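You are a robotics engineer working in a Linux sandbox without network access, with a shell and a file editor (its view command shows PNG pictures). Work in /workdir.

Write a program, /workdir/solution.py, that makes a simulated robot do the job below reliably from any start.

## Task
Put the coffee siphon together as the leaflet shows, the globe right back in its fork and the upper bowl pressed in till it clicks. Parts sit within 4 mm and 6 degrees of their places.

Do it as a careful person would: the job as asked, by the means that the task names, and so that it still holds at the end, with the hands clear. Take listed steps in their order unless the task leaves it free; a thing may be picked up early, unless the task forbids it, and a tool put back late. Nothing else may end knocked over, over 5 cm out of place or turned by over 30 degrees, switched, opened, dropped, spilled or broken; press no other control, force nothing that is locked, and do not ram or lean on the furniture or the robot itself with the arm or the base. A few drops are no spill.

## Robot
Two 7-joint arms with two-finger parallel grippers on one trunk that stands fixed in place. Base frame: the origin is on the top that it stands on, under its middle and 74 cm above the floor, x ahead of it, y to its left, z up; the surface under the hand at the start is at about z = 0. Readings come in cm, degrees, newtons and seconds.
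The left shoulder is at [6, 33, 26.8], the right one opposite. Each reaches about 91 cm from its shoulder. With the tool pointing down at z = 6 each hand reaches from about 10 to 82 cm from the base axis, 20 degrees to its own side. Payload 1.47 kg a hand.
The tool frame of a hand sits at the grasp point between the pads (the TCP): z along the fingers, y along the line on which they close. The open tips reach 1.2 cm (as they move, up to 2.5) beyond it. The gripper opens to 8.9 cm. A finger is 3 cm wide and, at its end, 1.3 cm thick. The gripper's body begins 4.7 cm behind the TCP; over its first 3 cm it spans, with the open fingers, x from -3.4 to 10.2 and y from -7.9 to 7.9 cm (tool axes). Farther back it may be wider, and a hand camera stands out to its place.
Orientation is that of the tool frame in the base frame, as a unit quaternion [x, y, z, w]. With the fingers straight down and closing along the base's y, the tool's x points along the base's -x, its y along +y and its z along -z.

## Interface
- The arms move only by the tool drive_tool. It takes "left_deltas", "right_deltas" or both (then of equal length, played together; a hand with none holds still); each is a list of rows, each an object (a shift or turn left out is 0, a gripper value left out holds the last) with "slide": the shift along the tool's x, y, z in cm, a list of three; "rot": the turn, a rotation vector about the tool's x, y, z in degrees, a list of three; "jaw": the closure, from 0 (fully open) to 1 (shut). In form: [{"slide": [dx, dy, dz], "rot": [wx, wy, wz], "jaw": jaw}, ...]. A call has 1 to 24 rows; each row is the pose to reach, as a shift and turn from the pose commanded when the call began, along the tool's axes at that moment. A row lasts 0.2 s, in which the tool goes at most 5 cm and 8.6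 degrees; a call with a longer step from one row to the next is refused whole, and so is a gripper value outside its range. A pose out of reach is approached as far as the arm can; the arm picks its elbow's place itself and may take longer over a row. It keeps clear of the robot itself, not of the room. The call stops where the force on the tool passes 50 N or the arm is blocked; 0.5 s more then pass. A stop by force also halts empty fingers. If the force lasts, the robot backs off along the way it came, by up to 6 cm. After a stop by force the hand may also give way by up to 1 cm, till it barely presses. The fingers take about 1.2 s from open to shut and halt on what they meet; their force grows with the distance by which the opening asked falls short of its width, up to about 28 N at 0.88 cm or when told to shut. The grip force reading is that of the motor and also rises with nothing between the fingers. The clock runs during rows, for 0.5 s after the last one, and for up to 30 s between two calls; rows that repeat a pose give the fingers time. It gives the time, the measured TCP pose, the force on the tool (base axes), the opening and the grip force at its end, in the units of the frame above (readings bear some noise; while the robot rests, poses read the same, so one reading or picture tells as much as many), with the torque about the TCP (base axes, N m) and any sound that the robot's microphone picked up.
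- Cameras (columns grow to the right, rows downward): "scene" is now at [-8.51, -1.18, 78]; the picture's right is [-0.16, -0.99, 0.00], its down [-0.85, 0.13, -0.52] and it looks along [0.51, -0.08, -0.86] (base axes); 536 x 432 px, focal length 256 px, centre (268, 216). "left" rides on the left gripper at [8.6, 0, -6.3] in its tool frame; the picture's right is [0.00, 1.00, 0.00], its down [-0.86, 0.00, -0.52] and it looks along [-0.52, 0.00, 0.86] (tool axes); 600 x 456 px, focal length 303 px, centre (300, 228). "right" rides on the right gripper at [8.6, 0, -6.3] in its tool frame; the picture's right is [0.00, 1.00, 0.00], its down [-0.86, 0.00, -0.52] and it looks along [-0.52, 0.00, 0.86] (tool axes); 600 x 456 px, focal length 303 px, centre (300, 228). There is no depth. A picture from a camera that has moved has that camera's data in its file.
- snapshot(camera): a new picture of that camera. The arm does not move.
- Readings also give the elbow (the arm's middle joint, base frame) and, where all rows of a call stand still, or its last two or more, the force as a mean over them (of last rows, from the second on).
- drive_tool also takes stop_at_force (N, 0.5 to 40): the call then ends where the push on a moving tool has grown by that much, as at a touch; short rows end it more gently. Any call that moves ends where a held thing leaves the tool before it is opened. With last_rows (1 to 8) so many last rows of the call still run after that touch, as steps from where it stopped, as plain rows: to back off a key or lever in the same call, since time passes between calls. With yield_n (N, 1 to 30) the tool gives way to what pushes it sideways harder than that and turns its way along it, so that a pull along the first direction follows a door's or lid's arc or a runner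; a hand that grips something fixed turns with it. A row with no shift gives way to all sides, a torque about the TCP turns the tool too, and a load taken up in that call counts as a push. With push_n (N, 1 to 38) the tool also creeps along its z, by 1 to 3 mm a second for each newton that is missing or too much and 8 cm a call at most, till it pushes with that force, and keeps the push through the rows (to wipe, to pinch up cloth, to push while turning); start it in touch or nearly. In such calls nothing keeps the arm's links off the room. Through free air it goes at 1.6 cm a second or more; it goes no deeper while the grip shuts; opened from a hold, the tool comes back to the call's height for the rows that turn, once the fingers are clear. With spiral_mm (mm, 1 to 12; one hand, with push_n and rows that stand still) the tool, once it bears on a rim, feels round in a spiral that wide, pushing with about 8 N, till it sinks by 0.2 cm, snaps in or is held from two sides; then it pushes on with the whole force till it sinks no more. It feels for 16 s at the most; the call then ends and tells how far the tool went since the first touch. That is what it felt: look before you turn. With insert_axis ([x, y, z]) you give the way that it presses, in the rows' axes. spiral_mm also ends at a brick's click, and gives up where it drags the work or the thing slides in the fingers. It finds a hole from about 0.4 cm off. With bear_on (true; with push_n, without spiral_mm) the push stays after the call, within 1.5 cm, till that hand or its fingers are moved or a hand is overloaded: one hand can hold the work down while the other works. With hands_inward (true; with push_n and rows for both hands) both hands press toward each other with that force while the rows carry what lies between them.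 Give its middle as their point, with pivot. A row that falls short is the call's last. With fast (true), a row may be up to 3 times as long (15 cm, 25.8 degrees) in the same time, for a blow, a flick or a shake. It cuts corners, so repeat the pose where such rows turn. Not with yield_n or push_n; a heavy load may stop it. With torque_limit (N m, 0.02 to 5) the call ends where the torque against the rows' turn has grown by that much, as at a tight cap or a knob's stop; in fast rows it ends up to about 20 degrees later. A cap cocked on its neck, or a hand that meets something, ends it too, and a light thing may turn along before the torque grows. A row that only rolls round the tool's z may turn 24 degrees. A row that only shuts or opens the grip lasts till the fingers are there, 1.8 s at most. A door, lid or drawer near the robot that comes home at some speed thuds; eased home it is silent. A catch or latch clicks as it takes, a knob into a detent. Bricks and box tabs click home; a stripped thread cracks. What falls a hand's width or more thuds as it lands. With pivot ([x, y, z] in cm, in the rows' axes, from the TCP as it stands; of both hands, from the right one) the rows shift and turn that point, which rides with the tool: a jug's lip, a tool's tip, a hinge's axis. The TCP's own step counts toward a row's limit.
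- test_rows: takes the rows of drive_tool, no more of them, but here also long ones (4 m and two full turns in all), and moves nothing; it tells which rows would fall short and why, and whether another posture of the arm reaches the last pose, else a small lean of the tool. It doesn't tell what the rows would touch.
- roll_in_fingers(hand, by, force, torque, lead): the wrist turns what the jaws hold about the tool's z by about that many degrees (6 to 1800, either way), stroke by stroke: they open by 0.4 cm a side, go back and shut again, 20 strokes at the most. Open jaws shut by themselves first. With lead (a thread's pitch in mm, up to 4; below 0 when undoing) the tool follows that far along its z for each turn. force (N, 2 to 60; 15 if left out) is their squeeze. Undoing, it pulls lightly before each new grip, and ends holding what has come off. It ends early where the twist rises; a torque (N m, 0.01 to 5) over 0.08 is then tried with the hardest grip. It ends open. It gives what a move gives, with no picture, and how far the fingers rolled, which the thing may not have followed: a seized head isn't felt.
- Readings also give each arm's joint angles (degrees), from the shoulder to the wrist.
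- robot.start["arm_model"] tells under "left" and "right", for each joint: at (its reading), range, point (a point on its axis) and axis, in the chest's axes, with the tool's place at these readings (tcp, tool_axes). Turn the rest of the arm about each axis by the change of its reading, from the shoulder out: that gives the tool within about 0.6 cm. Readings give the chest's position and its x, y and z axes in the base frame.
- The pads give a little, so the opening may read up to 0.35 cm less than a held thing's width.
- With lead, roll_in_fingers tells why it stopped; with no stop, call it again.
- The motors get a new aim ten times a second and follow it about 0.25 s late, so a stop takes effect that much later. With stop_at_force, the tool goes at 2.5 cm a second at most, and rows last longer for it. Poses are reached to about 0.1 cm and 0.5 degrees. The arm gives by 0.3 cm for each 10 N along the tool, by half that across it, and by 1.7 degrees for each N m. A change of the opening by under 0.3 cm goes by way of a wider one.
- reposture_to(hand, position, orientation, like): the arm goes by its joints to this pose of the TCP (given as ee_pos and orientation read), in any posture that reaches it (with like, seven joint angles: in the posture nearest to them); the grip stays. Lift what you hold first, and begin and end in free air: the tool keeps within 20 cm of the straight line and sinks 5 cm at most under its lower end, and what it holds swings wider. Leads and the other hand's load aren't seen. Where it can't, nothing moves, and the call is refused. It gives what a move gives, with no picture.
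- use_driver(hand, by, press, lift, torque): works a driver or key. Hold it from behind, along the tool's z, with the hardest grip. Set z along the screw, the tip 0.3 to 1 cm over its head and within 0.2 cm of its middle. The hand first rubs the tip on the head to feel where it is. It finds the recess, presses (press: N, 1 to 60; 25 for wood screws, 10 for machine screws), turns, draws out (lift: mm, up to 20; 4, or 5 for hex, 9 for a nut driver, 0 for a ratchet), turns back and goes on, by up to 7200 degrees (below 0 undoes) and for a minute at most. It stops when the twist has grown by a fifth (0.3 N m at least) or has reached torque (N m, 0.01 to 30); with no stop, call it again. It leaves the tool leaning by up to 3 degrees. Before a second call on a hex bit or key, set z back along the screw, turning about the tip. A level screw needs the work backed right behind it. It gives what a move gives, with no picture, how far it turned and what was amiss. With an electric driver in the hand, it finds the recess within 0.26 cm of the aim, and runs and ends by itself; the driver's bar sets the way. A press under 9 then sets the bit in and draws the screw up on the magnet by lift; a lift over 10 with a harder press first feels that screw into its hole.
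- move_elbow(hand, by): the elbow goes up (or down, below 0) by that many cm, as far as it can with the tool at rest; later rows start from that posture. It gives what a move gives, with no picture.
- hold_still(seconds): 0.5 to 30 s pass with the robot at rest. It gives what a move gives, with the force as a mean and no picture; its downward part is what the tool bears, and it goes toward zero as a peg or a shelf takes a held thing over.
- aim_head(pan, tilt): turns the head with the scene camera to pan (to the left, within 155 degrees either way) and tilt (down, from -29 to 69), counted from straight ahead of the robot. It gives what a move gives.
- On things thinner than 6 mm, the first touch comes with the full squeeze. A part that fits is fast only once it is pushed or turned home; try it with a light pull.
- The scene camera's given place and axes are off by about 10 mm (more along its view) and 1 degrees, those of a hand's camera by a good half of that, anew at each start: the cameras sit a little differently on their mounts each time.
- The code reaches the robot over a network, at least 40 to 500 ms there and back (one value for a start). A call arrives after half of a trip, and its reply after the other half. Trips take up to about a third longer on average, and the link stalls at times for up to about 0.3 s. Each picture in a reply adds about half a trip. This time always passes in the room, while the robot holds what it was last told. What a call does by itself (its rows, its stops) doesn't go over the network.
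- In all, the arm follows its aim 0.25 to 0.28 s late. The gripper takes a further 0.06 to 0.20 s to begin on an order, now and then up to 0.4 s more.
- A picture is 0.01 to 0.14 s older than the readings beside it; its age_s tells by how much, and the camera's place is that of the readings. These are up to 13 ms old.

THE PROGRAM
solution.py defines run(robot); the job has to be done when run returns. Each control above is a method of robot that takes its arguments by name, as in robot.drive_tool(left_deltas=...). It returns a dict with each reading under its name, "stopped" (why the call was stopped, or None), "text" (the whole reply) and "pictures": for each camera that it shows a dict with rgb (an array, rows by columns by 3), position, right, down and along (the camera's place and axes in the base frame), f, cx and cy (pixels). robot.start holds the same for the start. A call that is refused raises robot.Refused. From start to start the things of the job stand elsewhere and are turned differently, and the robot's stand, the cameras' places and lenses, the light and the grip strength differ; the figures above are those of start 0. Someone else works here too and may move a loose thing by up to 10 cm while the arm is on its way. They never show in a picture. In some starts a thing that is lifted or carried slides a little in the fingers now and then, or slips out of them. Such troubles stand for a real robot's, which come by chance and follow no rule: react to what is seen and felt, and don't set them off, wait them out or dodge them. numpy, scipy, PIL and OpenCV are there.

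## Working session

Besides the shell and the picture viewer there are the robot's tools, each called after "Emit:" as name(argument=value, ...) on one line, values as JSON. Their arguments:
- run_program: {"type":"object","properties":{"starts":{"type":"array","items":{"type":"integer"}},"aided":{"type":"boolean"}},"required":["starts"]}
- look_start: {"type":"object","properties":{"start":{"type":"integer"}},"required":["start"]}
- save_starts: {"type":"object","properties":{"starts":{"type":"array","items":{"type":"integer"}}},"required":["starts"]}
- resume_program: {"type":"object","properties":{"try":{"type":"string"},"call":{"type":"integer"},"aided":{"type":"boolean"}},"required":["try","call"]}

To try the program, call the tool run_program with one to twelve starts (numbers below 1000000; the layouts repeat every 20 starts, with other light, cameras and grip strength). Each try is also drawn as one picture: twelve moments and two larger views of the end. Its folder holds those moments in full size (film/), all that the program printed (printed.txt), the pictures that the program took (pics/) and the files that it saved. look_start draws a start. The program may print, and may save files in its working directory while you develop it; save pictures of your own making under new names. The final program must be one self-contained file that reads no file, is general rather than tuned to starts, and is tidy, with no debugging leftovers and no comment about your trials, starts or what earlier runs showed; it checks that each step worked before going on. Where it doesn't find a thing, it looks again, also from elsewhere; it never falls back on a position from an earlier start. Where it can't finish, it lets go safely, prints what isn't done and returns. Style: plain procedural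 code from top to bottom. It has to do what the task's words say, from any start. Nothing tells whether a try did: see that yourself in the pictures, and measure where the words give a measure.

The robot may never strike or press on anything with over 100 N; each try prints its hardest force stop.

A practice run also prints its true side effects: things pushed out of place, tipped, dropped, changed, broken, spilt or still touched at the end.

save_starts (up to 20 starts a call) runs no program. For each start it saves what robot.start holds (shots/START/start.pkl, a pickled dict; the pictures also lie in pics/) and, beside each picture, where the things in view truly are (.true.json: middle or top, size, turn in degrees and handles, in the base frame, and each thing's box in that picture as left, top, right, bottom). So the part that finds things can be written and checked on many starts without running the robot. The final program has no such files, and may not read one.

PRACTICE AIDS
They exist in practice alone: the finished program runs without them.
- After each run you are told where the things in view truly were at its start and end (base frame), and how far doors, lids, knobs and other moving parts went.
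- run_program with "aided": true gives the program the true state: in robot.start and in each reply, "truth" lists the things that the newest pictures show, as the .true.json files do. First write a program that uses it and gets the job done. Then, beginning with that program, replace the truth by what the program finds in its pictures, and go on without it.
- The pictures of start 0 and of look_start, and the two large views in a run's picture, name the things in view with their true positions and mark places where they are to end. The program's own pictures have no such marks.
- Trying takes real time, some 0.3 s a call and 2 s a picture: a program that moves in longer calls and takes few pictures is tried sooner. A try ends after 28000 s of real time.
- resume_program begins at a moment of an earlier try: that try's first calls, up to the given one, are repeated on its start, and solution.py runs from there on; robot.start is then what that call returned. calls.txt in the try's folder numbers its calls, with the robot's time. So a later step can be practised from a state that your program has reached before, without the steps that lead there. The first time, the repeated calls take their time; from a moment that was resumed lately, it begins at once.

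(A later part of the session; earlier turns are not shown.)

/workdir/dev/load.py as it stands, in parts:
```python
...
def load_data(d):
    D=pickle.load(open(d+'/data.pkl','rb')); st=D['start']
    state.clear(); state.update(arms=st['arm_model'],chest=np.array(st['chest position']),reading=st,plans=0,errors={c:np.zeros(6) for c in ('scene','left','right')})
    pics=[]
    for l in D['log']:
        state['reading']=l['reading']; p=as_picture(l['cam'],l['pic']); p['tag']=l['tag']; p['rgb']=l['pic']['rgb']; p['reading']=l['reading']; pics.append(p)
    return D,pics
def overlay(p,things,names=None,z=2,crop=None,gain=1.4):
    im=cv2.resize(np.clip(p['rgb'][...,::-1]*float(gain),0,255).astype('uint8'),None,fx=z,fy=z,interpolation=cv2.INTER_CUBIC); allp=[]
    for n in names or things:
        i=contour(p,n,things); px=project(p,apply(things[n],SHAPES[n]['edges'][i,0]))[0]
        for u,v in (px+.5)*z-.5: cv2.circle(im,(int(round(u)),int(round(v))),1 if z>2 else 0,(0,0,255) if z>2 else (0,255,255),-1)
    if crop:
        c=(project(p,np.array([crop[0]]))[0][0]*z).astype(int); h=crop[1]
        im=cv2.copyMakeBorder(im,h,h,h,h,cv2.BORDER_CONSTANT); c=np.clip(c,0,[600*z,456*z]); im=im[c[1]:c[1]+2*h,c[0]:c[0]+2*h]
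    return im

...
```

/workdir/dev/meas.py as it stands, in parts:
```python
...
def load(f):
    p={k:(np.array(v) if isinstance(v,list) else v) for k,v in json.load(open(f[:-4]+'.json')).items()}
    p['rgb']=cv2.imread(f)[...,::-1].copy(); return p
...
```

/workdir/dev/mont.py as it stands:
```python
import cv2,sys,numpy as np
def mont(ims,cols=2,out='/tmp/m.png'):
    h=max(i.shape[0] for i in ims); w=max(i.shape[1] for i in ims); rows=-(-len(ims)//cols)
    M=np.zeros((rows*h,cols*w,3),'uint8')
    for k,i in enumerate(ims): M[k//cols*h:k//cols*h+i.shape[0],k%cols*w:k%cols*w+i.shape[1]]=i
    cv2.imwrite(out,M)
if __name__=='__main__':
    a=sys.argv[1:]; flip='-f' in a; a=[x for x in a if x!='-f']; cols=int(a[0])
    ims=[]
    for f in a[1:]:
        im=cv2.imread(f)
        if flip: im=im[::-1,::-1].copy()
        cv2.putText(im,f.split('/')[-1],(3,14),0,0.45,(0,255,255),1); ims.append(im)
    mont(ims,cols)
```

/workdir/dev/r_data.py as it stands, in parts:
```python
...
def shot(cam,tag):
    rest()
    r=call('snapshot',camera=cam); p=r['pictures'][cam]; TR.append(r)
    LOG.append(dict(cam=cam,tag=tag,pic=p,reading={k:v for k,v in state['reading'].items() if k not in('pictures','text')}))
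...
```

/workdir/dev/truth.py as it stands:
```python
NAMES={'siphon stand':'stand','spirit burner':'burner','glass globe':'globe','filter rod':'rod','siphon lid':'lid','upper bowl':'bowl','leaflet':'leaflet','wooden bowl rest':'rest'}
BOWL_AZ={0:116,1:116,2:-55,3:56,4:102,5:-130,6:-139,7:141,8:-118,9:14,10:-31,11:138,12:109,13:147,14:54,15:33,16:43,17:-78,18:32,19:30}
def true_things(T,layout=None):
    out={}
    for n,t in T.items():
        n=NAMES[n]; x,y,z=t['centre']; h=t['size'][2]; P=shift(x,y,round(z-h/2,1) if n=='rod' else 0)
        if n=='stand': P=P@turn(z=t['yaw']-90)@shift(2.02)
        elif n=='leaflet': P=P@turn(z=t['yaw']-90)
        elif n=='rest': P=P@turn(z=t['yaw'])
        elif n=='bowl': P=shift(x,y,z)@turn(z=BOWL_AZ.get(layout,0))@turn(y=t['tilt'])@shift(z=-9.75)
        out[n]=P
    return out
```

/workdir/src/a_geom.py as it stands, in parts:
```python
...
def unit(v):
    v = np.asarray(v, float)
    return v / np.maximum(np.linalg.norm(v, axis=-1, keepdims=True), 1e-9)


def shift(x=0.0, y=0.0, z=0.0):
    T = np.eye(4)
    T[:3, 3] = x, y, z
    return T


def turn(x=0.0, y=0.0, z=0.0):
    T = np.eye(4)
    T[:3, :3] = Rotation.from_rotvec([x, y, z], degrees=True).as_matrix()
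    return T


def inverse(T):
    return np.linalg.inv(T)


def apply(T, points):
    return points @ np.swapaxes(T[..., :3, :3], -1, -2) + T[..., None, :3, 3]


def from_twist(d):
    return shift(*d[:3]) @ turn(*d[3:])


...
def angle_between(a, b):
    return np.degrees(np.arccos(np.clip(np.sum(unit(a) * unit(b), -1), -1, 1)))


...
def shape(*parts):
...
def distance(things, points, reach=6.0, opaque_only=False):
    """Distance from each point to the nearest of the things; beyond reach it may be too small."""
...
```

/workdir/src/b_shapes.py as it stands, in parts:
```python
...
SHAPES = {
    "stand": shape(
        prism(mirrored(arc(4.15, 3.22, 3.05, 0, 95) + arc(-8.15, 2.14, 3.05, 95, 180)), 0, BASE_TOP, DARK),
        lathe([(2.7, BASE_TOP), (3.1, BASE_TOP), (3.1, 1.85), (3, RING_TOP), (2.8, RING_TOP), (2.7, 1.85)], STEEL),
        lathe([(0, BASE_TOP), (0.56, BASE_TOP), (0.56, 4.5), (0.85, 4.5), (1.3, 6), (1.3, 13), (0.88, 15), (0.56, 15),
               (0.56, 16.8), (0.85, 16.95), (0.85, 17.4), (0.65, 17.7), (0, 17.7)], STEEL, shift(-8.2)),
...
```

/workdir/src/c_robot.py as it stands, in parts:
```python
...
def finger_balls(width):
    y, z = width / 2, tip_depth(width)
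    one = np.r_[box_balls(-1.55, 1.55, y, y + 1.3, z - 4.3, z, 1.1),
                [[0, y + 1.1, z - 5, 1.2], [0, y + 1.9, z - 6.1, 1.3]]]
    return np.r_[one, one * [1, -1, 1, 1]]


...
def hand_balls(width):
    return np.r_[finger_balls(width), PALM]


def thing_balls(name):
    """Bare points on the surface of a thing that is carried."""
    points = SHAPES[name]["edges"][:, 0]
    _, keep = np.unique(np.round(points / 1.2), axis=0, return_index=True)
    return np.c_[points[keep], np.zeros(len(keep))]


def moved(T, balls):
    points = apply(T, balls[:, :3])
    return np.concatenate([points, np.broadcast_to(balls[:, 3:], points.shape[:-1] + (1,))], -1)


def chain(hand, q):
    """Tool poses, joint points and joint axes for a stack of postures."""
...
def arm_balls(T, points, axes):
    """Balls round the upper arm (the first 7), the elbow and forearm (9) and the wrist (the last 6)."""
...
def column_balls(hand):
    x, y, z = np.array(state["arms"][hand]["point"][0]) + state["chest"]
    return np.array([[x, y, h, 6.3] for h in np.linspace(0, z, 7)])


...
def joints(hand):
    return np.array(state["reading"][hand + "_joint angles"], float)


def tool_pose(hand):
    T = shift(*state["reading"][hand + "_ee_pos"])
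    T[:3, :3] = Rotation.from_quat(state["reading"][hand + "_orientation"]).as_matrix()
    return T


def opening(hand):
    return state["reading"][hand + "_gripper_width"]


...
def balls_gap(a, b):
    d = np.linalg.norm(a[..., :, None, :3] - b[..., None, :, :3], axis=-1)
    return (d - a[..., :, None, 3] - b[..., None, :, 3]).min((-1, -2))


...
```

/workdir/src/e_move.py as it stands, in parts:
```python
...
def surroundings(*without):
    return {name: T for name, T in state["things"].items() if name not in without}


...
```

View /tmp/m.png

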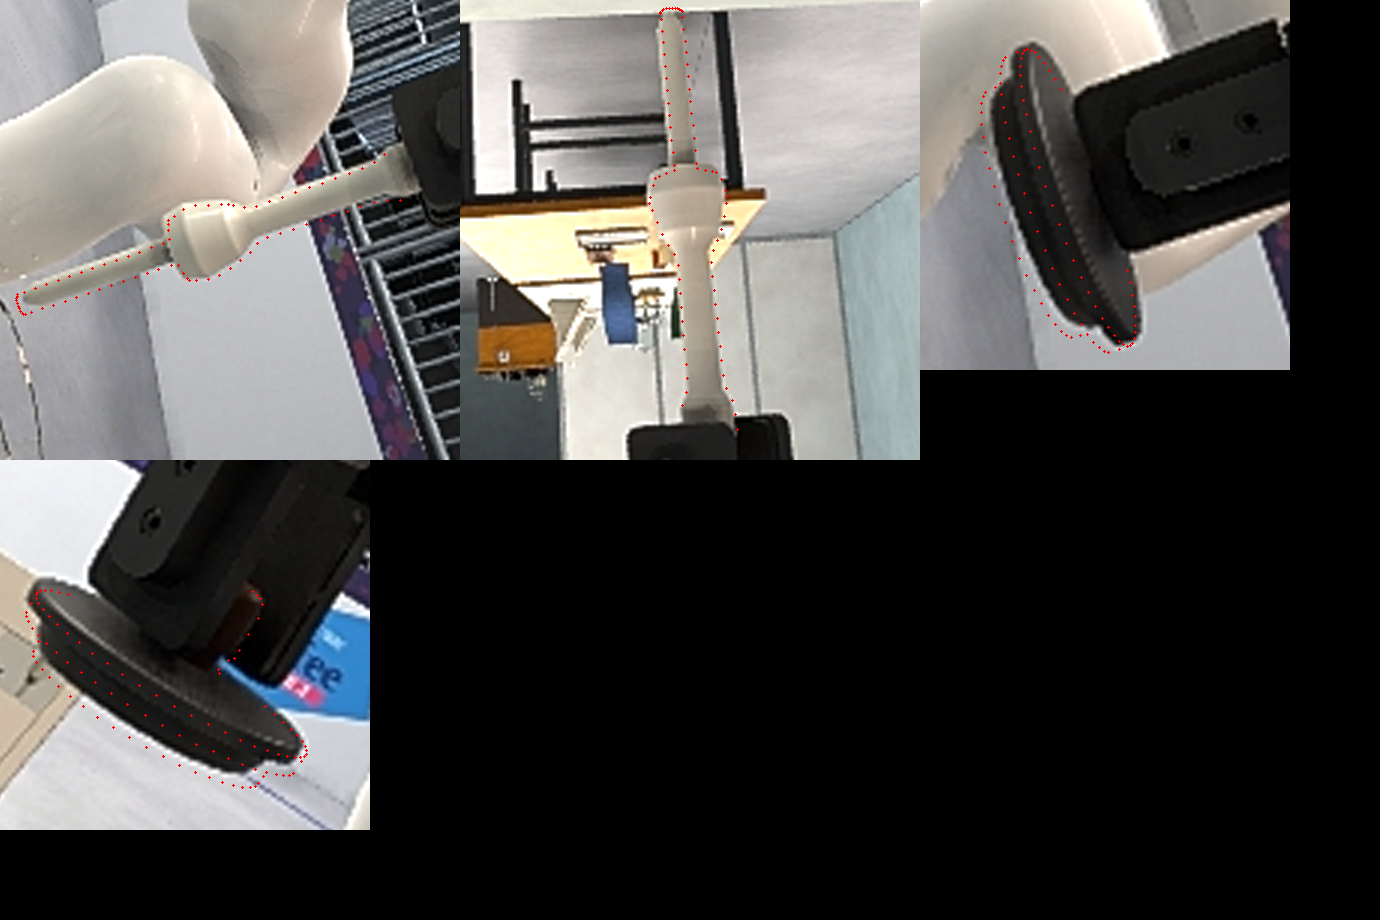

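```bash
cd /workdir; cat > src/d_fit.py <<'E'
# ---------------------------------------------------------------- fitting shapes to the edges in pictures

FIRM = 1e-3
CAMERA_SLACK = {"scene": (1.5, 1.5, 2, 1.5, 1.5, 1.5), "left": (0.7, 0.7, 0.7, 0.8, 0.8, 0.8),
                "right": (0.7, 0.7, 0.7, 0.8, 0.8, 0.8)}


def as_picture(camera, shot):
    """What is kept of a shot: the image, the camera, and the robot's parts that hide things in it."""
    pose = shift(*shot["position"])
    pose[:3, :3] = Rotation.from_matrix(np.array([shot["right"], shot["down"], shot["along"]]).T).as_matrix()
    hiding = [MAST[:-1]]
    for hand in HANDS:
        balls = finger_balls(opening(hand)) if hand == camera else hand_balls(opening(hand))
        hiding += [moved(tool_pose(hand), balls[balls[:, 3] > 0] + [0, 0, 0, 0.35]), column_balls(hand),
                   arm_balls(*chain(hand, joints(hand)))[0]]
    return {"camera": camera, "pose": pose, "f": shot["f"], "centre": np.array([shot["cx"], shot["cy"]]) - 0.5,
            "image": cv2.GaussianBlur(shot["rgb"].astype(np.float32), (0, 0), 0.6), "hiding": np.concatenate(hiding)}


def camera_pose(picture):
    return picture["pose"] @ from_twist(state["errors"][picture["camera"]])


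def project(picture, points):
    """Pixels of points, and the points in the camera's frame."""
    local = apply(inverse(camera_pose(picture)), points)
    return picture["centre"] + picture["f"] * local[..., :2] / np.maximum(local[..., 2:], 0.5), local


def in_picture(picture, points, border=6):
    pixels, local = project(picture, points)
    size = np.array(picture["image"].shape[1::-1])
    return (pixels > border).all(-1) & (pixels < size - 1 - border).all(-1) & (local[..., 2] > 2)


def in_sight(eye, points, things, balls, start=0.3):
    """Which points neither the opaque parts of the things nor the balls hide from the eye (or eyes)."""
    way, length = unit(eye - points), np.linalg.norm(eye - points, axis=1)
    along = way @ balls[:, :3].T - np.sum(way * points, 1)[:, None]
    squared = np.sum(balls[:, :3] ** 2, 1) - 2 * points @ balls[:, :3].T + np.sum(points ** 2, 1)[:, None]
    seen = ~((squared - along ** 2 < balls[:, 3] ** 2) & (along > 0) & (along < length[:, None] - 1)).any(1)
    gone, busy = np.full(len(points), float(start)), np.flatnonzero(seen)
    for _ in range(22):
        if not len(busy):
            break
        d = distance(things, points[busy] + way[busy] * gone[busy, None], 1.5, opaque_only=True)
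        seen[busy[d < -0.02]] = False
        gone[busy] += np.maximum(d, 0.25)
        busy = busy[(d >= -0.02) & (gone[busy] < np.minimum(length[busy] - 2, 40))]
    return seen


def outline(name, T, eye):
    """Indices of the edge samples that a thing turns toward an eye."""
    edges = SHAPES[name]["edges"]
    facing = np.einsum("nkj,nj->nk", edges[:, 2:], apply(inverse(T), eye[None]) - edges[:, 0]) > 0
    sharp = np.sum(edges[:, 2] * edges[:, 3], 1) < 0.5
    return np.flatnonzero((facing[:, 0] != facing[:, 1]) | (facing.all(1) & sharp))


def contours(pictures, name, things):
    """For each picture, the indices of a thing's edge samples that show in it."""
    points, eyes, found = apply(things[name], SHAPES[name]["edges"][:, 0]), [], []
    for picture in pictures:
        eye = camera_pose(picture)[:3, 3]
        index = outline(name, things[name], eye)
        index = index[in_picture(picture, points[index])]
        found.append(index[in_sight(eye, points[index], {}, picture["hiding"])])
        eyes.append(np.tile(eye, (len(found[-1]), 1)))
    seen = in_sight(np.concatenate(eyes), points[np.concatenate(found)], things, np.zeros((0, 4)))
    return [index[part] for index, part in zip(found, np.split(seen, np.cumsum([len(i) for i in found])))]


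def find_edges(picture, name, T, index, reach):
    """For each edge sample: how far across the edge the picture shows it, how clearly, and the way across.

    Offsets are in pixels, or in coarser steps where the thing is close.
    """
    edges = SHAPES[name]["edges"][index]
    points, turned = apply(T, edges[:, 0]), edges[:, 1:] @ T[:3, :3].T
    pixels, local = project(picture, points)
    along = project(picture, points + 0.35 * turned[:, 0])[0] - pixels
    zoom = np.maximum(picture["f"] / local[:, 2:] / 13, 1)
    spacing, along = np.linalg.norm(along, axis=1), unit(along) * zoom
    across = along[:, ::-1] * [1, -1]
    outward = project(picture, points + 0.1 * (turned[:, 1] + turned[:, 2]))[0] - pixels
    across *= np.where(np.sum(across * outward, 1) < 0, -1, 1)[:, None]
    steps = np.arange(-reach - 2, reach + 2.01, 0.5)
    profile = 0
    for offset in (-1.5, 0, 1.5):
        at = (pixels + offset * along)[:, None] + steps[:, None] * across[:, None]
        profile = profile + cv2.remap(picture["image"], at.astype(np.float32), None, cv2.INTER_LINEAR,
                                      borderMode=cv2.BORDER_REPLICATE) / 3
    level = profile.mean((1, 2))[:, None] + 20
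    slope = profile[:, 4:-2] - profile[:, 2:-4]
    facing = np.einsum("nkj,nj->nk", turned[:, 1:], camera_pose(picture)[:3, 3] - points) > 0
    colour = SHAPES[name]["colour"][index, None]
    unlikely = (colour == DARK) & (facing[:, :1] != facing[:, 1:]) & (slope.sum(2) < 0)
    strength = np.linalg.norm(slope, axis=2) * np.where(unlikely, 0.4, 1)
    line = np.linalg.norm(profile[:, 3:-3] - (profile[:, :-6] + profile[:, 6:]) / 2, axis=2)
    strength = np.where(colour == GLASS, line, strength) / level
    middle = strength[:, 1:-1]
    peaks = (middle >= strength[:, :-2]) & (middle >= strength[:, 2:])
    k = np.argmax(peaks * np.sqrt(middle) * np.exp(-0.7 * (steps[4:-4] / reach) ** 2), 1)
    rows = np.arange(len(k))
    a, b, c = (strength[rows, k + i] for i in range(3))
    offset = steps[4:-4][k] + np.clip(0.25 * (c - a) / np.maximum(2 * b - a - c, 1e-6), -0.5, 0.5)
    clarity = peaks[rows, k] * b ** 2 / (b ** 2 + 0.07 ** 2)
    share = np.minimum(spacing / 4, 1) * np.where(colour[:, 0] == GLASS, 0.5, 1)
    pull = np.c_[across, -np.sum(across * local[:, :2], 1) / local[:, 2]] * picture["f"] / local[:, 2:] / zoom ** 2
    return offset, clarity, share, pull, points, local


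def fit(pictures, things, loose, reaches=(6, 4, 3, 2, 2), cameras=()):
    """Move the loose things, and mend the named cameras' errors, till the edges match the pictures.

    loose: for each name a frame, and how far the thing may shift and turn along that frame's axes.
    In each picture an outline may also lie a little aside, or be a little too wide.
    Returns the poses and, for each loose thing, the share of its edges found and how many were looked for.
    """
    first, things, names = dict(things), dict(things), list(loose)
    slack = np.concatenate([loose[n][1] for n in names] + [CAMERA_SLACK[c] for c in cameras])
    x = np.concatenate([np.zeros(6 * len(names))] + [state["errors"][c] for c in cameras])
    for round_no, reach in enumerate(reaches):
        if round_no % 3 == 0:
            samples = {name: contours(pictures, name, things) for name in names}
        groups = []
        for name in names:
            for picture, index in zip(pictures, samples[name]):
                if len(index) < 5:
                    continue
                offset, clarity, share, pull, points, local = find_edges(picture, name, things[name], index, reach)
                frame, k = loose[name][0], 6 * names.index(name)
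                g = pull @ camera_pose(picture)[:3, :3].T @ frame[:3, :3]
                J = np.zeros((len(index), len(x) + 3))
                J[:, k:k + 6] = np.c_[g, np.radians(np.cross(apply(inverse(frame), points) - x[k:k + 3], g))]
                if picture["camera"] in cameras:
                    k = 6 * (len(names) + cameras.index(picture["camera"]))
                    J[:, k:k + 6] = -np.c_[pull, np.radians(np.cross(local, pull))]
                J[:, -3:] = np.c_[0.4 * unit(pull[:, :2]), np.full(len(index), 0.4)]
                groups.append({"name": name, "J": J, "offset": offset, "left": offset,
                               "weight": clarity * share, "share": share.sum()})
        step = np.zeros(len(x))
        for scale in np.geomspace(reach / 2, max(reach / 5, 0.5), 4):
            H, b = np.diag(slack ** -2.0), -x / slack ** 2
            for group in groups:
                weighted = group["J"].T * (group["weight"] / (1 + (group["left"] / scale) ** 2) ** 2 / (2 * scale) ** 2)
                A = weighted @ np.c_[group["J"], group["offset"]]
                group["own"] = np.linalg.solve(A[-3:, -4:-1] + np.eye(3), A[-3:])
                A = A[:-3] - A[:-3, -4:-1] @ group["own"]
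                H, b = H + A[:, :-4], b + A[:, -1]
            step = np.linalg.solve(H, b)
            for group in groups:
                own = group["own"][:, -1] - group["own"][:, :-4] @ step
                group["left"] = group["offset"] - group["J"] @ np.r_[step, own]
        x = x + step
        for k, name in enumerate(names):
            things[name] = loose[name][0] @ from_twist(x[6 * k:6 * k + 6]) @ inverse(loose[name][0]) @ first[name]
        for k, camera in enumerate(cameras, len(names)):
            state["errors"][camera] = x[6 * k:6 * k + 6]
    support = {}
    for name in names:
        own = [group for group in groups if group["name"] == name]
        sought = sum(group["share"] for group in own)
        support[name] = sum(g["weight"] @ np.exp(-g["left"] ** 2 / 1.3) for g in own) / max(sought, 1), sought
    return things, support


def centre_of(name, T):
    return apply(T, np.mean(SHAPES[name]["box"], 0)[None])[0]


def on_table(name, T, scale=1.0):
    """The ways in which a thing that stands or lies somewhere can be off its pose."""
    frame = shift(*centre_of(name, T)) @ turn(z=np.degrees(np.arctan2(T[1, 2], T[0, 2])))
    if T[2, 2] < 0.995:
        return frame, np.array([1.5, 1.5, 0.3, FIRM, 4, 10]) * scale
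    return frame, np.array([1.5, 1.5, FIRM, FIRM, FIRM, 8 if name in FIXTURES else FIRM]) * scale


E
cat > src/d_search.py <<'E'
# ---------------------------------------------------------------- searching pictures for things

CELL = 0.5
WHOLE_AREA = (-45, 95, -90, 90)


def resting(name, tilt, height=0.0):
    """A thing's pose when it rests at this tilt on a surface, with its middle over the origin."""
    T = turn(y=tilt)
    low = apply(T, SHAPES[name]["edges"][:, 0])[:, 2].min()
    return shift(-centre_of(name, T)[0] * (tilt != 0), 0, height - low) @ T


RESTING = {name: [resting(name, tilt) for tilt in tilts] for name, tilts in {
    "stand": [0], "rest": [0], "leaflet": [0], "burner": [0, 90], "globe": [0, 102], "bowl": [79], "rod": [93],
    "lid": [0, 135]}.items()}


def colour_maps(picture):
    """How dark, warm and pale each pixel is against the table, how much like a thin line, and whether it counts."""
    if "maps" not in picture:
        image = picture["image"] + 2
        counts = np.ones(image.shape[:2], np.float32)
        pixels, local = project(picture, picture["hiding"][:, :3])
        for pixel, depth, r in zip(pixels, local[:, 2], picture["hiding"][:, 3]):
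            if depth > r and abs(pixel).max() < 3000:
                cv2.circle(counts, pixel.round().astype(int).tolist(), int(1.1 * picture["f"] * r / depth), 0, -1)
        table = np.stack(np.meshgrid(np.arange(-5, 60.0), np.arange(-35, 25.0), [0]), -1).reshape(-1, 3)
        u, v = project(picture, table[in_picture(picture, table)])[0].astype(int).T
        plain = image[v, u][counts[v, u] > 0]
        image = image / np.median(plain if len(plain) > 150 else image[counts >= counts.max()], 0)
        level = image.mean(2)
        chroma = cv2.GaussianBlur((image[..., 0] - image[..., 2]) / (3 * level), (0, 0), 1)
        warm = np.clip((chroma - 0.07) / 0.06, 0, 1)
        dark = np.clip((0.9 - level) / 0.35, 0, 1) * (1 - warm)
        pale = np.clip((chroma - 0.012) / 0.015, 0, 1) * (1 - warm) * np.clip((level - 0.5) / 0.2, 0, 1)
        line = np.clip(abs(level - cv2.medianBlur(level, 5)) / 0.04, 0, 1)
        picture["maps"] = [m.astype(np.float32) * counts for m in (dark, warm, pale, line)], counts
    return picture["maps"]


def seen_from_above(pictures, colour, z, area, cell):
    """A colour's share at this height over the area, as a mean over the pictures."""
    x, y = np.meshgrid(np.arange(area[0], area[1], cell), np.arange(area[2], area[3], cell))
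    total, weight = np.zeros(x.shape, np.float32), np.full(x.shape, 0.7, np.float32)
    for picture in pictures:
        (maps, counts), M = colour_maps(picture), inverse(camera_pose(picture))[:3]
        K = np.array([[picture["f"], 0, picture["centre"][0]], [0, picture["f"], picture["centre"][1]], [0, 0, 1]])
        plane = M @ [[cell, 0, area[0]], [0, cell, area[2]], [0, 0, z], [0, 0, 1]]
        ahead = M[2, 0] * x + M[2, 1] * y + M[2, 2] * z + M[2, 3] > 3
        for target, source in ((total, maps[colour]), (weight, counts)):
            target += ahead * cv2.warpPerspective(source, K @ plane, x.shape[::-1],
                                                  flags=cv2.INTER_LINEAR | cv2.WARP_INVERSE_MAP)
    return total / weight


def pattern(name, T, inset):
    """Points that tell a thing by their colour from above: (point, colour, weight)."""
    index = outline(name, T, np.array([0, 0, 1000.0]))
    edges, colours = SHAPES[name]["edges"][index], SHAPES[name]["colour"][index]
    points = apply(T, edges[:, 0])
    outward = unit((edges[:, 2] + edges[:, 3]) @ T[:3, :3].T * [1, 1, 0])
    keep = in_sight(points + 100 * UP, points + 0.1 * outward, {name: T}, np.zeros((0, 4))) & (colours != STEEL)
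    keep &= distance({name: T}, points + 0.3 * outward, opaque_only=True) > 0.1
    _, spaced = np.unique(np.round(points[keep] / (1.4 * inset)), axis=0, return_index=True)
    marks = []
    for point, way, colour in zip(points[keep][spaced], outward[keep][spaced], colours[keep][spaced]):
        if colour == GLASS:
            marks += [(point, GLASS, 1), (point + 2 * inset * way, GLASS, -0.5), (point - inset * way, DARK, -0.3)]
        else:
            marks += [(point - min(inset, THINNEST.get(name, 9)) * way, colour, 1),
                      (point + 1.5 * inset * way, colour, -0.7)]
    return [np.array(column) for column in zip(*marks)]


THINNEST = {"globe": 0.4, "rod": 0.4}


def guesses(pictures, name, poses, area, count):
    """Likely poses of a thing, from the colours in the pictures."""
    cell, inset = (1.5, 2.5) if name == "leaflet" else (CELL, 0.8 if name in FIXTURES else 0.6)
    rim, layers, found = int(30 / cell if name == "leaflet" else 14 / cell), {}, []
    wide = np.array(area) + np.array([-1, 1, -1, 1]) * rim * cell
    for pose in poses:
        points, colours, weights = pattern(name, pose, inset)
        keys = [(c, cell * 2 * round(z / cell / 2)) for c, z in zip(colours, points[:, 2])]
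        for key in set(keys) - set(layers):
            layers[key] = seen_from_above(pictures, *key, wide, cell)
        rows, cols = np.array(layers[keys[0]].shape) - 2 * rim
        turns = range(0, 360, 10) if name in FIXTURES or pose[2, 2] < 0.99 else [0]
        scores = np.zeros((len(turns), rows, cols), np.float32)
        for score, angle in zip(scores, turns):
            cells = np.round(apply(turn(z=angle), points)[:, :2] / cell).astype(int) + rim
            for (i, j), key, weight in zip(cells, keys, weights / weights[weights > 0].sum()):
                cv2.scaleAdd(layers[key][j:j + rows, i:i + cols], weight, score, score)
        for _ in range(count):
            k, j, i = np.unravel_index(scores.argmax(), scores.shape)
            found.append((scores[k, j, i], shift(area[0] + i * cell, area[2] + j * cell) @ turn(z=turns[k]) @ pose))
            scores[np.arange(k - 2, k + 3) % len(turns), max(j - 5, 0):j + 6, max(i - 5, 0):i + 6] = -1
    return sorted(found, key=lambda guess: -guess[0])[:count]


E
sed -i 's/^ROD_IN_REST = .*/&\nFIXTURES = ("stand", "rest", "leaflet")/' src/b_shapes.py
sed -i 's/    i=contour(p,n,things)/    i=contours([p],n,things)[0]/' dev/load.py
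cat > dev/t_det.py <<'E'
exec(open('/workdir/dev/load.py').read())
REF=pickle.load(open('dev/ref.pkl','rb'))
def perr(n,A,B):
    d=np.linalg.norm(centre_of(n,A)-centre_of(n,B)); a=angle_between(A[:3,0],B[:3,0]) if n in FIXTURES else angle_between(A[:3,2],B[:3,2]); return d,a
for L in map(int,sys.argv[1:]) if sys.argv[1:] else range(20):
    D,pics=load_data(REF[L]['dir']); pics=pics[:7]; th=REF[L]['things']; out=f'{L:2d}'; t=time.time()
    for n in ('stand','rest','burner','globe','lid','bowl','leaflet'):
        if n not in th: continue
        state['errors']={c:np.zeros(6) for c in CAMERA_SLACK} if n in('stand','rest') else REF[L]['errors']
        G=guesses(pics,n,RESTING[n][:1],WHOLE_AREA,12); E=[perr(n,T,th[n]) for s,T in G]
        k=[i for i,(d,a) in enumerate(E) if d<(5 if n=='leaflet' else 2.5) and a<25]
        out+=f' |{n[:3]} '+(f'#{k[0]} {G[k[0]][0]:.2f}/{max(G[i][0] for i in range(12) if E[i][0]>5) if any(e[0]>5 for e in E) else 0:.2f} {E[k[0]][0]:.1f} {E[k[0]][1]:.0f}' if k else 'MISS')
    print(out,f'{time.time()-t:.0f}s',flush=True)
E
python3 dev/t_det.py
```

```text
 0 |sta #0 0.56/0.42 0.4 3 |res #1 0.53/0.00 0.1 2 |bur #0 0.47/0.42 1.1 0 |glo #0 0.52/0.18 0.3 0 |lid #0 0.54/0.43 0.4 0 |bow #0 0.31/0.23 0.5 9 |lea #2 0.25/0.21 1.0 3 4s
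 1 |sta #0 0.70/0.41 0.3 5 |res #0 0.57/0.00 0.1 3 |bur #0 0.55/0.41 1.4 0 |glo #0 0.44/0.19 0.4 0 |lid #0 0.52/0.42 0.5 0 |bow #0 0.35/0.24 0.4 3 |lea MISS 4s
 2 |sta #0 0.71/0.41 0.2 2 |res #0 0.65/0.40 0.3 0 |bur #0 0.54/0.41 1.3 0 |glo #0 0.45/0.19 0.4 0 |lid #0 0.49/0.43 0.1 0 |bow #0 0.39/0.28 0.5 2 |lea #1 0.24/0.23 1.6 3 4s
 3 |sta #0 0.55/0.41 0.4 6 |res #1 0.43/0.27 1.0 7 |bur #3 0.41/0.43 1.4 0 |glo #0 0.39/0.16 0.4 0 |lid #0 0.45/0.44 0.6 0 |bow #0 0.36/0.21 0.0 4 |lea MISS 4s
 4 |sta #0 0.69/0.40 0.2 5 |res #0 0.55/0.00 0.2 1 |bur #0 0.55/0.43 1.5 0 |glo #0 0.50/0.20 0.2 0 |lid #0 0.53/0.43 0.2 0 |bow #0 0.31/0.25 0.3 2 |lea #1 0.32/0.32 2.9 16 4s
 5 |sta #0 0.63/0.42 0.5 6 |res #0 0.57/0.31 0.4 5 |bur #0 0.50/0.42 1.3 0 |glo #0 0.49/0.19 0.4 0 |lid #0 0.49/0.45 0.2 0 |bow #0 0.33/0.26 0.4 1 |lea #0 0.38/0.33 2.0 2 4s
 6 |sta #0 0.62/0.44 0.6 3 |res #0 0.50/0.30 0.4 6 |bur #0 0.47/0.40 1.4 0 |glo #0 0.45/0.22 0.3 0 |lid #0 0.55/0.47 0.4 0 |bow #0 0.39/0.24 0.3 1 |lea #0 0.38/0.33 2.1 3 4s
 7 |sta #0 0.56/0.37 0.5 2 |res #0 0.45/0.00 0.2 1 |bur #0 0.55/0.40 1.5 0 |glo #0 0.51/0.17 0.2 0 |lid #0 0.45/0.44 0.9 0 |bow #0 0.40/0.26 0.2 1 |lea #0 0.42/0.39 1.0 5 4s
 8 |sta #0 0.61/0.43 0.3 5 |res #0 0.48/0.00 0.6 2 |bur #0 0.49/0.41 0.8 0 |glo #0 0.39/0.22 0.5 0 |lid #0 0.52/0.46 0.5 0 |bow #0 0.26/0.25 0.2 4 |lea #0 0.39/0.35 0.7 6 4s
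 9 |sta #0 0.78/0.40 0.4 2 |res #0 0.57/0.00 0.7 7 |bur #0 0.53/0.42 0.6 0 |glo #0 0.47/0.23 0.2 0 |lid #0 0.54/0.47 0.2 0 |bow #0 0.33/0.25 0.4 5 |lea #0 0.40/0.33 2.6 1 4s
10 |sta #0 0.61/0.38 0.3 5 |res #0 0.59/0.00 0.3 3 |bur #0 0.51/0.42 1.1 0 |glo #0 0.42/0.17 0.3 0 |lid #0 0.51/0.46 0.3 0 |bow #0 0.41/0.25 0.4 4 |lea #0 0.36/0.30 1.2 1 4s
11 |sta #0 0.55/0.42 0.5 5 |res #0 0.51/0.00 0.6 2 |bur #0 0.51/0.43 1.2 0 |glo #0 0.46/0.24 0.3 0 |lid #0 0.54/0.49 0.5 0 |bow #0 0.32/0.26 0.2 3 |lea #1 0.34/0.35 3.8 21 3s
12 |sta #0 0.58/0.43 0.2 1 |res #0 0.49/0.00 0.8 4 |bur #0 0.47/0.42 0.7 0 |glo #0 0.53/0.20 0.3 0 |lid #0 0.52/0.48 0.2 0 |bow #0 0.39/0.22 0.2 4 |lea #8 0.23/0.30 1.6 0 3s
13 |sta #0 0.54/0.41 0.6 2 |res #0 0.47/0.00 0.3 5 |bur #0 0.50/0.43 1.3 0 |glo #0 0.43/0.19 0.2 0 |lid #1 0.46/0.51 0.4 0 |bow #0 0.35/0.21 0.4 5 |lea #1 0.19/0.19 1.2 6 3s
14 |sta #0 0.63/0.41 0.3 5 |res #0 0.54/0.00 0.5 3 |bur #0 0.53/0.45 1.4 0 |glo #0 0.43/0.21 0.2 0 |lid #0 0.51/0.45 0.5 0 |bow #0 0.41/0.25 0.6 4 |lea #0 0.32/0.29 2.2 2 4s
15 |sta #0 0.67/0.39 0.8 7 |res #1 0.58/0.00 0.4 2 |bur #0 0.51/0.41 1.0 0 |glo #0 0.39/0.22 0.5 0 |lid #0 0.54/0.45 0.3 0 |bow #0 0.31/0.25 0.5 4 |lea #2 0.30/0.30 1.1 8 4s
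16 |sta #0 0.67/0.41 0.2 1 |res #1 0.53/0.27 0.6 5 |bur #0 0.55/0.42 1.7 0 |glo #0 0.52/0.19 0.0 0 |lid #2 0.42/0.44 0.7 0 |bow #0 0.40/0.22 0.3 3 |lea #1 0.25/0.20 0.6 5 3s
17 |sta #0 0.65/0.40 0.1 1 |res #1 0.48/0.00 0.1 1 |bur #0 0.56/0.44 1.3 0 |glo #0 0.46/0.16 0.3 0 |lid #0 0.50/0.46 0.4 0 |bow #0 0.37/0.20 0.3 6 |lea #2 0.19/0.22 1.5 6 4s
18 |sta #0 0.60/0.00 0.2 3 |res #1 0.50/0.00 0.9 6 |bur #0 0.57/0.42 1.1 0 |glo #0 0.59/0.21 0.1 0 |lid #0 0.54/0.47 0.2 0 |bow #0 0.43/0.24 0.5 2 3s
19 |sta #0 0.60/0.42 0.7 0 |res #0 0.48/0.00 0.9 3 |bur #0 0.53/0.43 0.6 0 |glo #0 0.40/0.21 0.2 0 |lid #0 0.50/0.47 0.3 0 |bow #0 0.40/0.24 0.4 3 4s
```

```bash
cd /workdir; python3 - <<'E'
p='src/d_search.py'; s=open(p).read()
s=s.replace('''        line = np.clip(''','''        pale = cv2.morphologyEx(pale, cv2.MORPH_CLOSE, np.ones((9, 9)))
        line = np.clip(''')
s=s.replace('''def pattern(name, T, inset):
    """Points that tell a thing by their colour from above: (point, colour, weight)."""
''','''def pattern(name, T):
    """Points that tell a thing by their colour from above: (points, colours, weights)."""
    if name == "leaflet":
        y, z = (a.ravel() for a in np.meshgrid(np.arange(-24, 25, 6.0), np.arange(3, 34, 6.0)))
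        weights = np.where((abs(y) < 21) & (z < 30), 1, -1.2)
        points = np.r_[apply(BOARD, np.c_[0 * y, y, z]), [[13, y, 0] for y in range(-18, 19, 6)]]
        return points, np.full(len(points), PALE), np.r_[weights, np.full(7, -1.2)]
    inset = {"stand": 0.8, "rest": 0.8, "globe": 0.45, "rod": 0.4}.get(name, 0.6)
''')
s=s.replace('''            marks += [(point - min(inset, THINNEST.get(name, 9)) * way, colour, 1),
                      (point + 1.5 * inset * way, colour, -0.7)]
''','''            marks += [(point - inset * way, colour, 1), (point + (0.4 + inset) * way, colour, -0.9)]
''')
s=s.replace('''THINNEST = {"globe": 0.4, "rod": 0.4}


''','')
s=s.replace('''    cell, inset = (1.5, 2.5) if name == "leaflet" else (CELL, 0.8 if name in FIXTURES else 0.6)
    rim, layers, found = int(30 / cell if name == "leaflet" else 14 / cell), {}, []
''','''    cell, rim, layers, found = 3 * CELL if name == "leaflet" else CELL, 28, {}, []
''')
s=s.replace("pattern(name, pose, inset)","pattern(name, pose)")
s=s.replace('''    keep &= distance({name: T}, points + 0.3 * outward, opaque_only=True) > 0.1
''','''    keep &= in_sight(points - 100 * UP, points + 0.8 * outward, {name: T}, np.zeros((0, 4)))
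''')
s+='''def clashes(name, T):
    """Whether a thing at this pose would stick in another one or in the robot."""
    points = apply(T, thing_balls(name)[:, :3])
    balls = np.r_[MAST[:3], column_balls("left"), column_balls("right")]
    inside = distance(surroundings(name, "unseen"), points, 1.0, opaque_only=True) < -0.3
    return inside.mean() > 0.08 or balls_gap(np.c_[points, np.zeros(len(points))], balls) < -2.5


def recognise(pictures, name, candidates, cameras=()):
    """Fit the candidate poses of a thing to the pictures and keep the best, if it is good enough."""
    errors, best = dict(state["errors"]), None
    reaches = (16, 12, 8, 6, 4, 3, 2) if name == "leaflet" else (10, 7, 5, 3, 2, 2)
    for T in candidates:
        state["errors"] = dict(errors)
        things, support = fit(pictures, {**surroundings("unseen"), name: T}, {name: on_table(name, T, 2)},
                              reaches, cameras)
        share, sought = support[name]
        if sought > 25 and share > ENOUGH[name] and (not best or share > best[0]):
            best = share, things[name], state["errors"]
            if share > ENOUGH[name] + 0.25:
                break
    state["errors"] = best[2] if best else errors
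    if best:
        state["things"][name] = best[1]
    return bool(best)


ENOUGH = {"stand": 0.5, "rest": 0.42, "leaflet": 0.38, "burner": 0.48, "globe": 0.42, "bowl": 0.36, "rod": 0.38,
          "lid": 0.55}


def find(pictures, name, area=WHOLE_AREA, cameras=()):
    """Search the pictures for a thing, resting in any way within the area. Tells whether it is there."""
    state["things"].pop(name, None)
    if name == "rod" and "rest" in state["things"]:
        if recognise(pictures, name, [state["things"]["rest"] @ turn(z=a) @ ROD_IN_REST for a in (0, 180)]):
            return True
    found = guesses(pictures, name, RESTING[name], area, 12)
    return recognise(pictures, name, [T for score, T in found if score > 0.4 * found[0][0]
                                      and not clashes(name, T)][:5], cameras)


'''
open(p,'w').write(s)
E
cat > dev/t_det.py <<'E'
exec(open('/workdir/dev/load.py').read())
REF=pickle.load(open('dev/ref.pkl','rb'))
def perr(n,A,B):
    d=np.linalg.norm(centre_of(n,A)-centre_of(n,B)); a=angle_between(A[:3,0],B[:3,0]) if n in FIXTURES else angle_between(A[:3,2],B[:3,2]); return d,(min(a,180-a) if n=='rest' else a)
_fit=fit; LOGF=[]
def fit(pics,th,loose,*a):
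    r=_fit(pics,th,loose,*a); n=list(loose)[0]; LOGF.append((r[1][n][0],r[0][n])); return r
for L in map(int,sys.argv[1:]) if sys.argv[1:] else range(20):
    D,pics=load_data(REF[L]['dir']); pics=pics[:7]; th=REF[L]['things']; out=f'{L:2d}'; t=time.time(); state['things']={}
    for n in ('stand','rest','leaflet','burner','globe','lid','bowl','rod'):
        LOGF.clear(); ok=find(pics,n,cameras=tuple(CAMERA_SLACK) if n in('stand','rest') else ())
        out+=f' |{n[:3]} '
        if n not in th: out+=f'{ok} {max([s for s,T in LOGF],default=0):.2f}'; continue
        E=[perr(n,T,th[n]) for s,T in LOGF]; good=[s for (s,T),e in zip(LOGF,E) if e[0]<1.5 and e[1]<10]; bad=[s for (s,T),e in zip(LOGF,E) if not(e[0]<1.5 and e[1]<10)]
        out+=f'{max(good,default=0):.2f}/{max(bad,default=0):.2f} '+(f'{perr(n,state["things"][n],th[n])[0]:.1f}' if ok else 'MISS')
    print(out,f'{time.time()-t:.0f}s',flush=True)
E
python3 dev/t_det.py
```

```text
 0 |sta 0.68/0.28 0.0 |res 0.74/0.00 0.0 |lea 0.00/0.21 MISS |bur 0.84/0.00 0.0 |glo 0.72/0.00 0.0 |lid 0.88/0.00 0.0 |bow 0.64/0.00 0.1 |rod 0.69/0.21 0.0 11s
 1 |sta 0.79/0.00 0.1 |res 0.64/0.20 0.1 |lea 0.00/0.14 MISS |bur 0.78/0.00 0.2 |glo 0.59/0.25 0.2 |lid 0.74/0.42 0.1 |bow 0.56/0.31 0.0 |rod 0.68/0.00 0.1 12s
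 2 |sta 0.76/0.00 0.0 |res 0.64/0.35 0.0 |lea 0.00/0.33 MISS |bur 0.67/0.48 0.1 |glo 0.53/0.65 31.9 |lid 0.80/0.00 0.1 |bow 0.52/0.28 0.2 |rod 0.58/0.12 0.0 14s
 3 |sta 0.79/0.00 0.0 |res 0.63/0.43 0.1 |lea 0.00/0.26 MISS |bur 0.68/0.43 0.0 |glo 0.61/0.32 0.1 |lid 0.75/0.46 0.1 |bow 0.54/0.35 0.0 |rod 0.50/0.17 0.1 13s
 4 |sta 0.79/0.00 0.0 |res 0.63/0.19 0.0 |lea 0.00/0.36 MISS |bur 0.65/0.47 0.0 |glo 0.66/0.39 0.0 |lid 0.81/0.00 0.0 |bow 0.53/0.56 92.1 |rod 0.58/0.16 0.0 12s
 5 |sta 0.77/0.00 0.0 |res 0.63/0.21 0.0 |lea 0.00/0.43 9.5 |bur 0.71/0.43 0.0 |glo 0.65/0.34 0.0 |lid 0.82/0.00 0.0 |bow 0.50/0.68 0.1 |rod 0.51/0.14 0.0 12s
 6 |sta 0.76/0.00 0.0 |res 0.69/0.00 0.1 |lea 0.60/0.28 0.1 |bur 0.74/0.00 0.0 |glo 0.67/0.00 0.1 |lid 0.84/0.00 0.0 |bow 0.52/0.26 0.0 |rod 0.67/0.21 0.1 9s
 7 |sta 0.79/0.00 0.1 |res 0.65/0.23 0.0 |lea 0.20/0.30 MISS |bur 0.76/0.00 0.1 |glo 0.69/0.00 0.0 |lid 0.73/0.46 0.0 |bow 0.54/0.33 0.0 |rod 0.51/0.13 0.1 12s
 8 |sta 0.75/0.27 0.0 |res 0.66/0.34 0.0 |lea 0.53/0.31 0.3 |bur 0.78/0.00 0.0 |glo 0.67/0.00 0.1 |lid 0.83/0.00 0.0 |bow 0.55/0.63 0.2 |rod 0.58/0.12 0.0 12s
 9 |sta 0.82/0.00 0.1 |res 0.70/0.00 0.1 |lea 0.00/0.47 2.7 |bur 0.82/0.00 0.1 |glo 0.74/0.00 0.1 |lid 0.86/0.00 0.0 |bow 0.63/0.00 0.0 |rod 0.77/0.00 0.0 8s
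10 |sta 0.79/0.00 0.0 |res 0.68/0.00 0.0 |lea 0.48/0.41 0.5 |bur 0.81/0.00 0.0 |glo 0.70/0.28 0.1 |lid 0.82/0.00 0.0 |bow 0.57/0.31 0.0 |rod 0.63/0.15 0.0 13s
11 |sta 0.74/0.21 0.0 |res 0.60/0.17 0.0 |lea 0.57/0.29 0.1 |bur 0.70/0.49 0.1 |glo 0.65/0.63 0.0 |lid 0.73/0.39 0.1 |bow 0.46/0.52 0.1 |rod 0.59/0.16 0.0 18s
12 |sta 0.79/0.00 0.1 |res 0.73/0.00 0.0 |lea 0.00/0.48 6.6 |bur 0.81/0.00 0.0 |glo 0.73/0.00 0.0 |lid 0.85/0.00 0.0 |bow 0.60/0.34 0.0 |rod 0.72/0.00 0.0 11s
13 |sta 0.79/0.00 0.0 |res 0.64/0.20 0.1 |lea 0.00/0.09 MISS |bur 0.75/0.00 0.1 |glo 0.70/0.00 0.1 |lid 0.82/0.00 0.0 |bow 0.52/0.27 0.0 |rod 0.69/0.00 0.1 17s
14 |sta 0.83/0.00 0.0 |res 0.66/0.22 0.0 |lea 0.56/0.32 0.1 |bur 0.78/0.00 0.0 |glo 0.69/0.00 0.1 |lid 0.87/0.00 0.0 |bow 0.63/0.00 0.0 |rod 0.66/0.00 0.1 14s
15 |sta 0.80/0.00 0.0 |res 0.67/0.00 0.1 |lea 0.00/0.54 7.5 |bur 0.79/0.00 0.1 |glo 0.70/0.00 0.2 |lid 0.84/0.00 0.1 |bow 0.54/0.30 0.2 |rod 0.77/0.13 0.1 13s
16 |sta 0.81/0.00 0.0 |res 0.71/0.00 0.1 |lea 0.00/0.23 MISS |bur 0.78/0.00 0.1 |glo 0.72/0.00 0.1 |lid 0.83/0.00 0.1 |bow 0.59/0.29 0.1 |rod 0.72/0.17 0.1 14s
17 |sta 0.78/0.00 0.0 |res 0.66/0.25 0.1 |lea 0.00/0.28 MISS |bur 0.71/0.51 0.1 |glo 0.68/0.00 0.1 |lid 0.85/0.00 0.0 |bow 0.56/0.30 0.0 |rod 0.71/0.12 0.1 15s
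18 |sta 0.77/0.00 0.1 |res 0.75/0.00 0.0 |lea False 0.31 |bur 0.79/0.00 0.0 |glo 0.75/0.00 0.0 |lid 0.88/0.00 0.0 |bow 0.68/0.00 0.1 |rod 0.64/0.00 0.0 10s
19 |sta 0.75/0.25 0.0 |res 0.63/0.41 0.0 |lea True 0.40 |bur 0.76/0.00 0.1 |glo 0.67/0.63 0.1 |lid 0.84/0.00 0.1 |bow 0.54/0.55 0.0 |rod 0.57/0.14 0.0 16s
```

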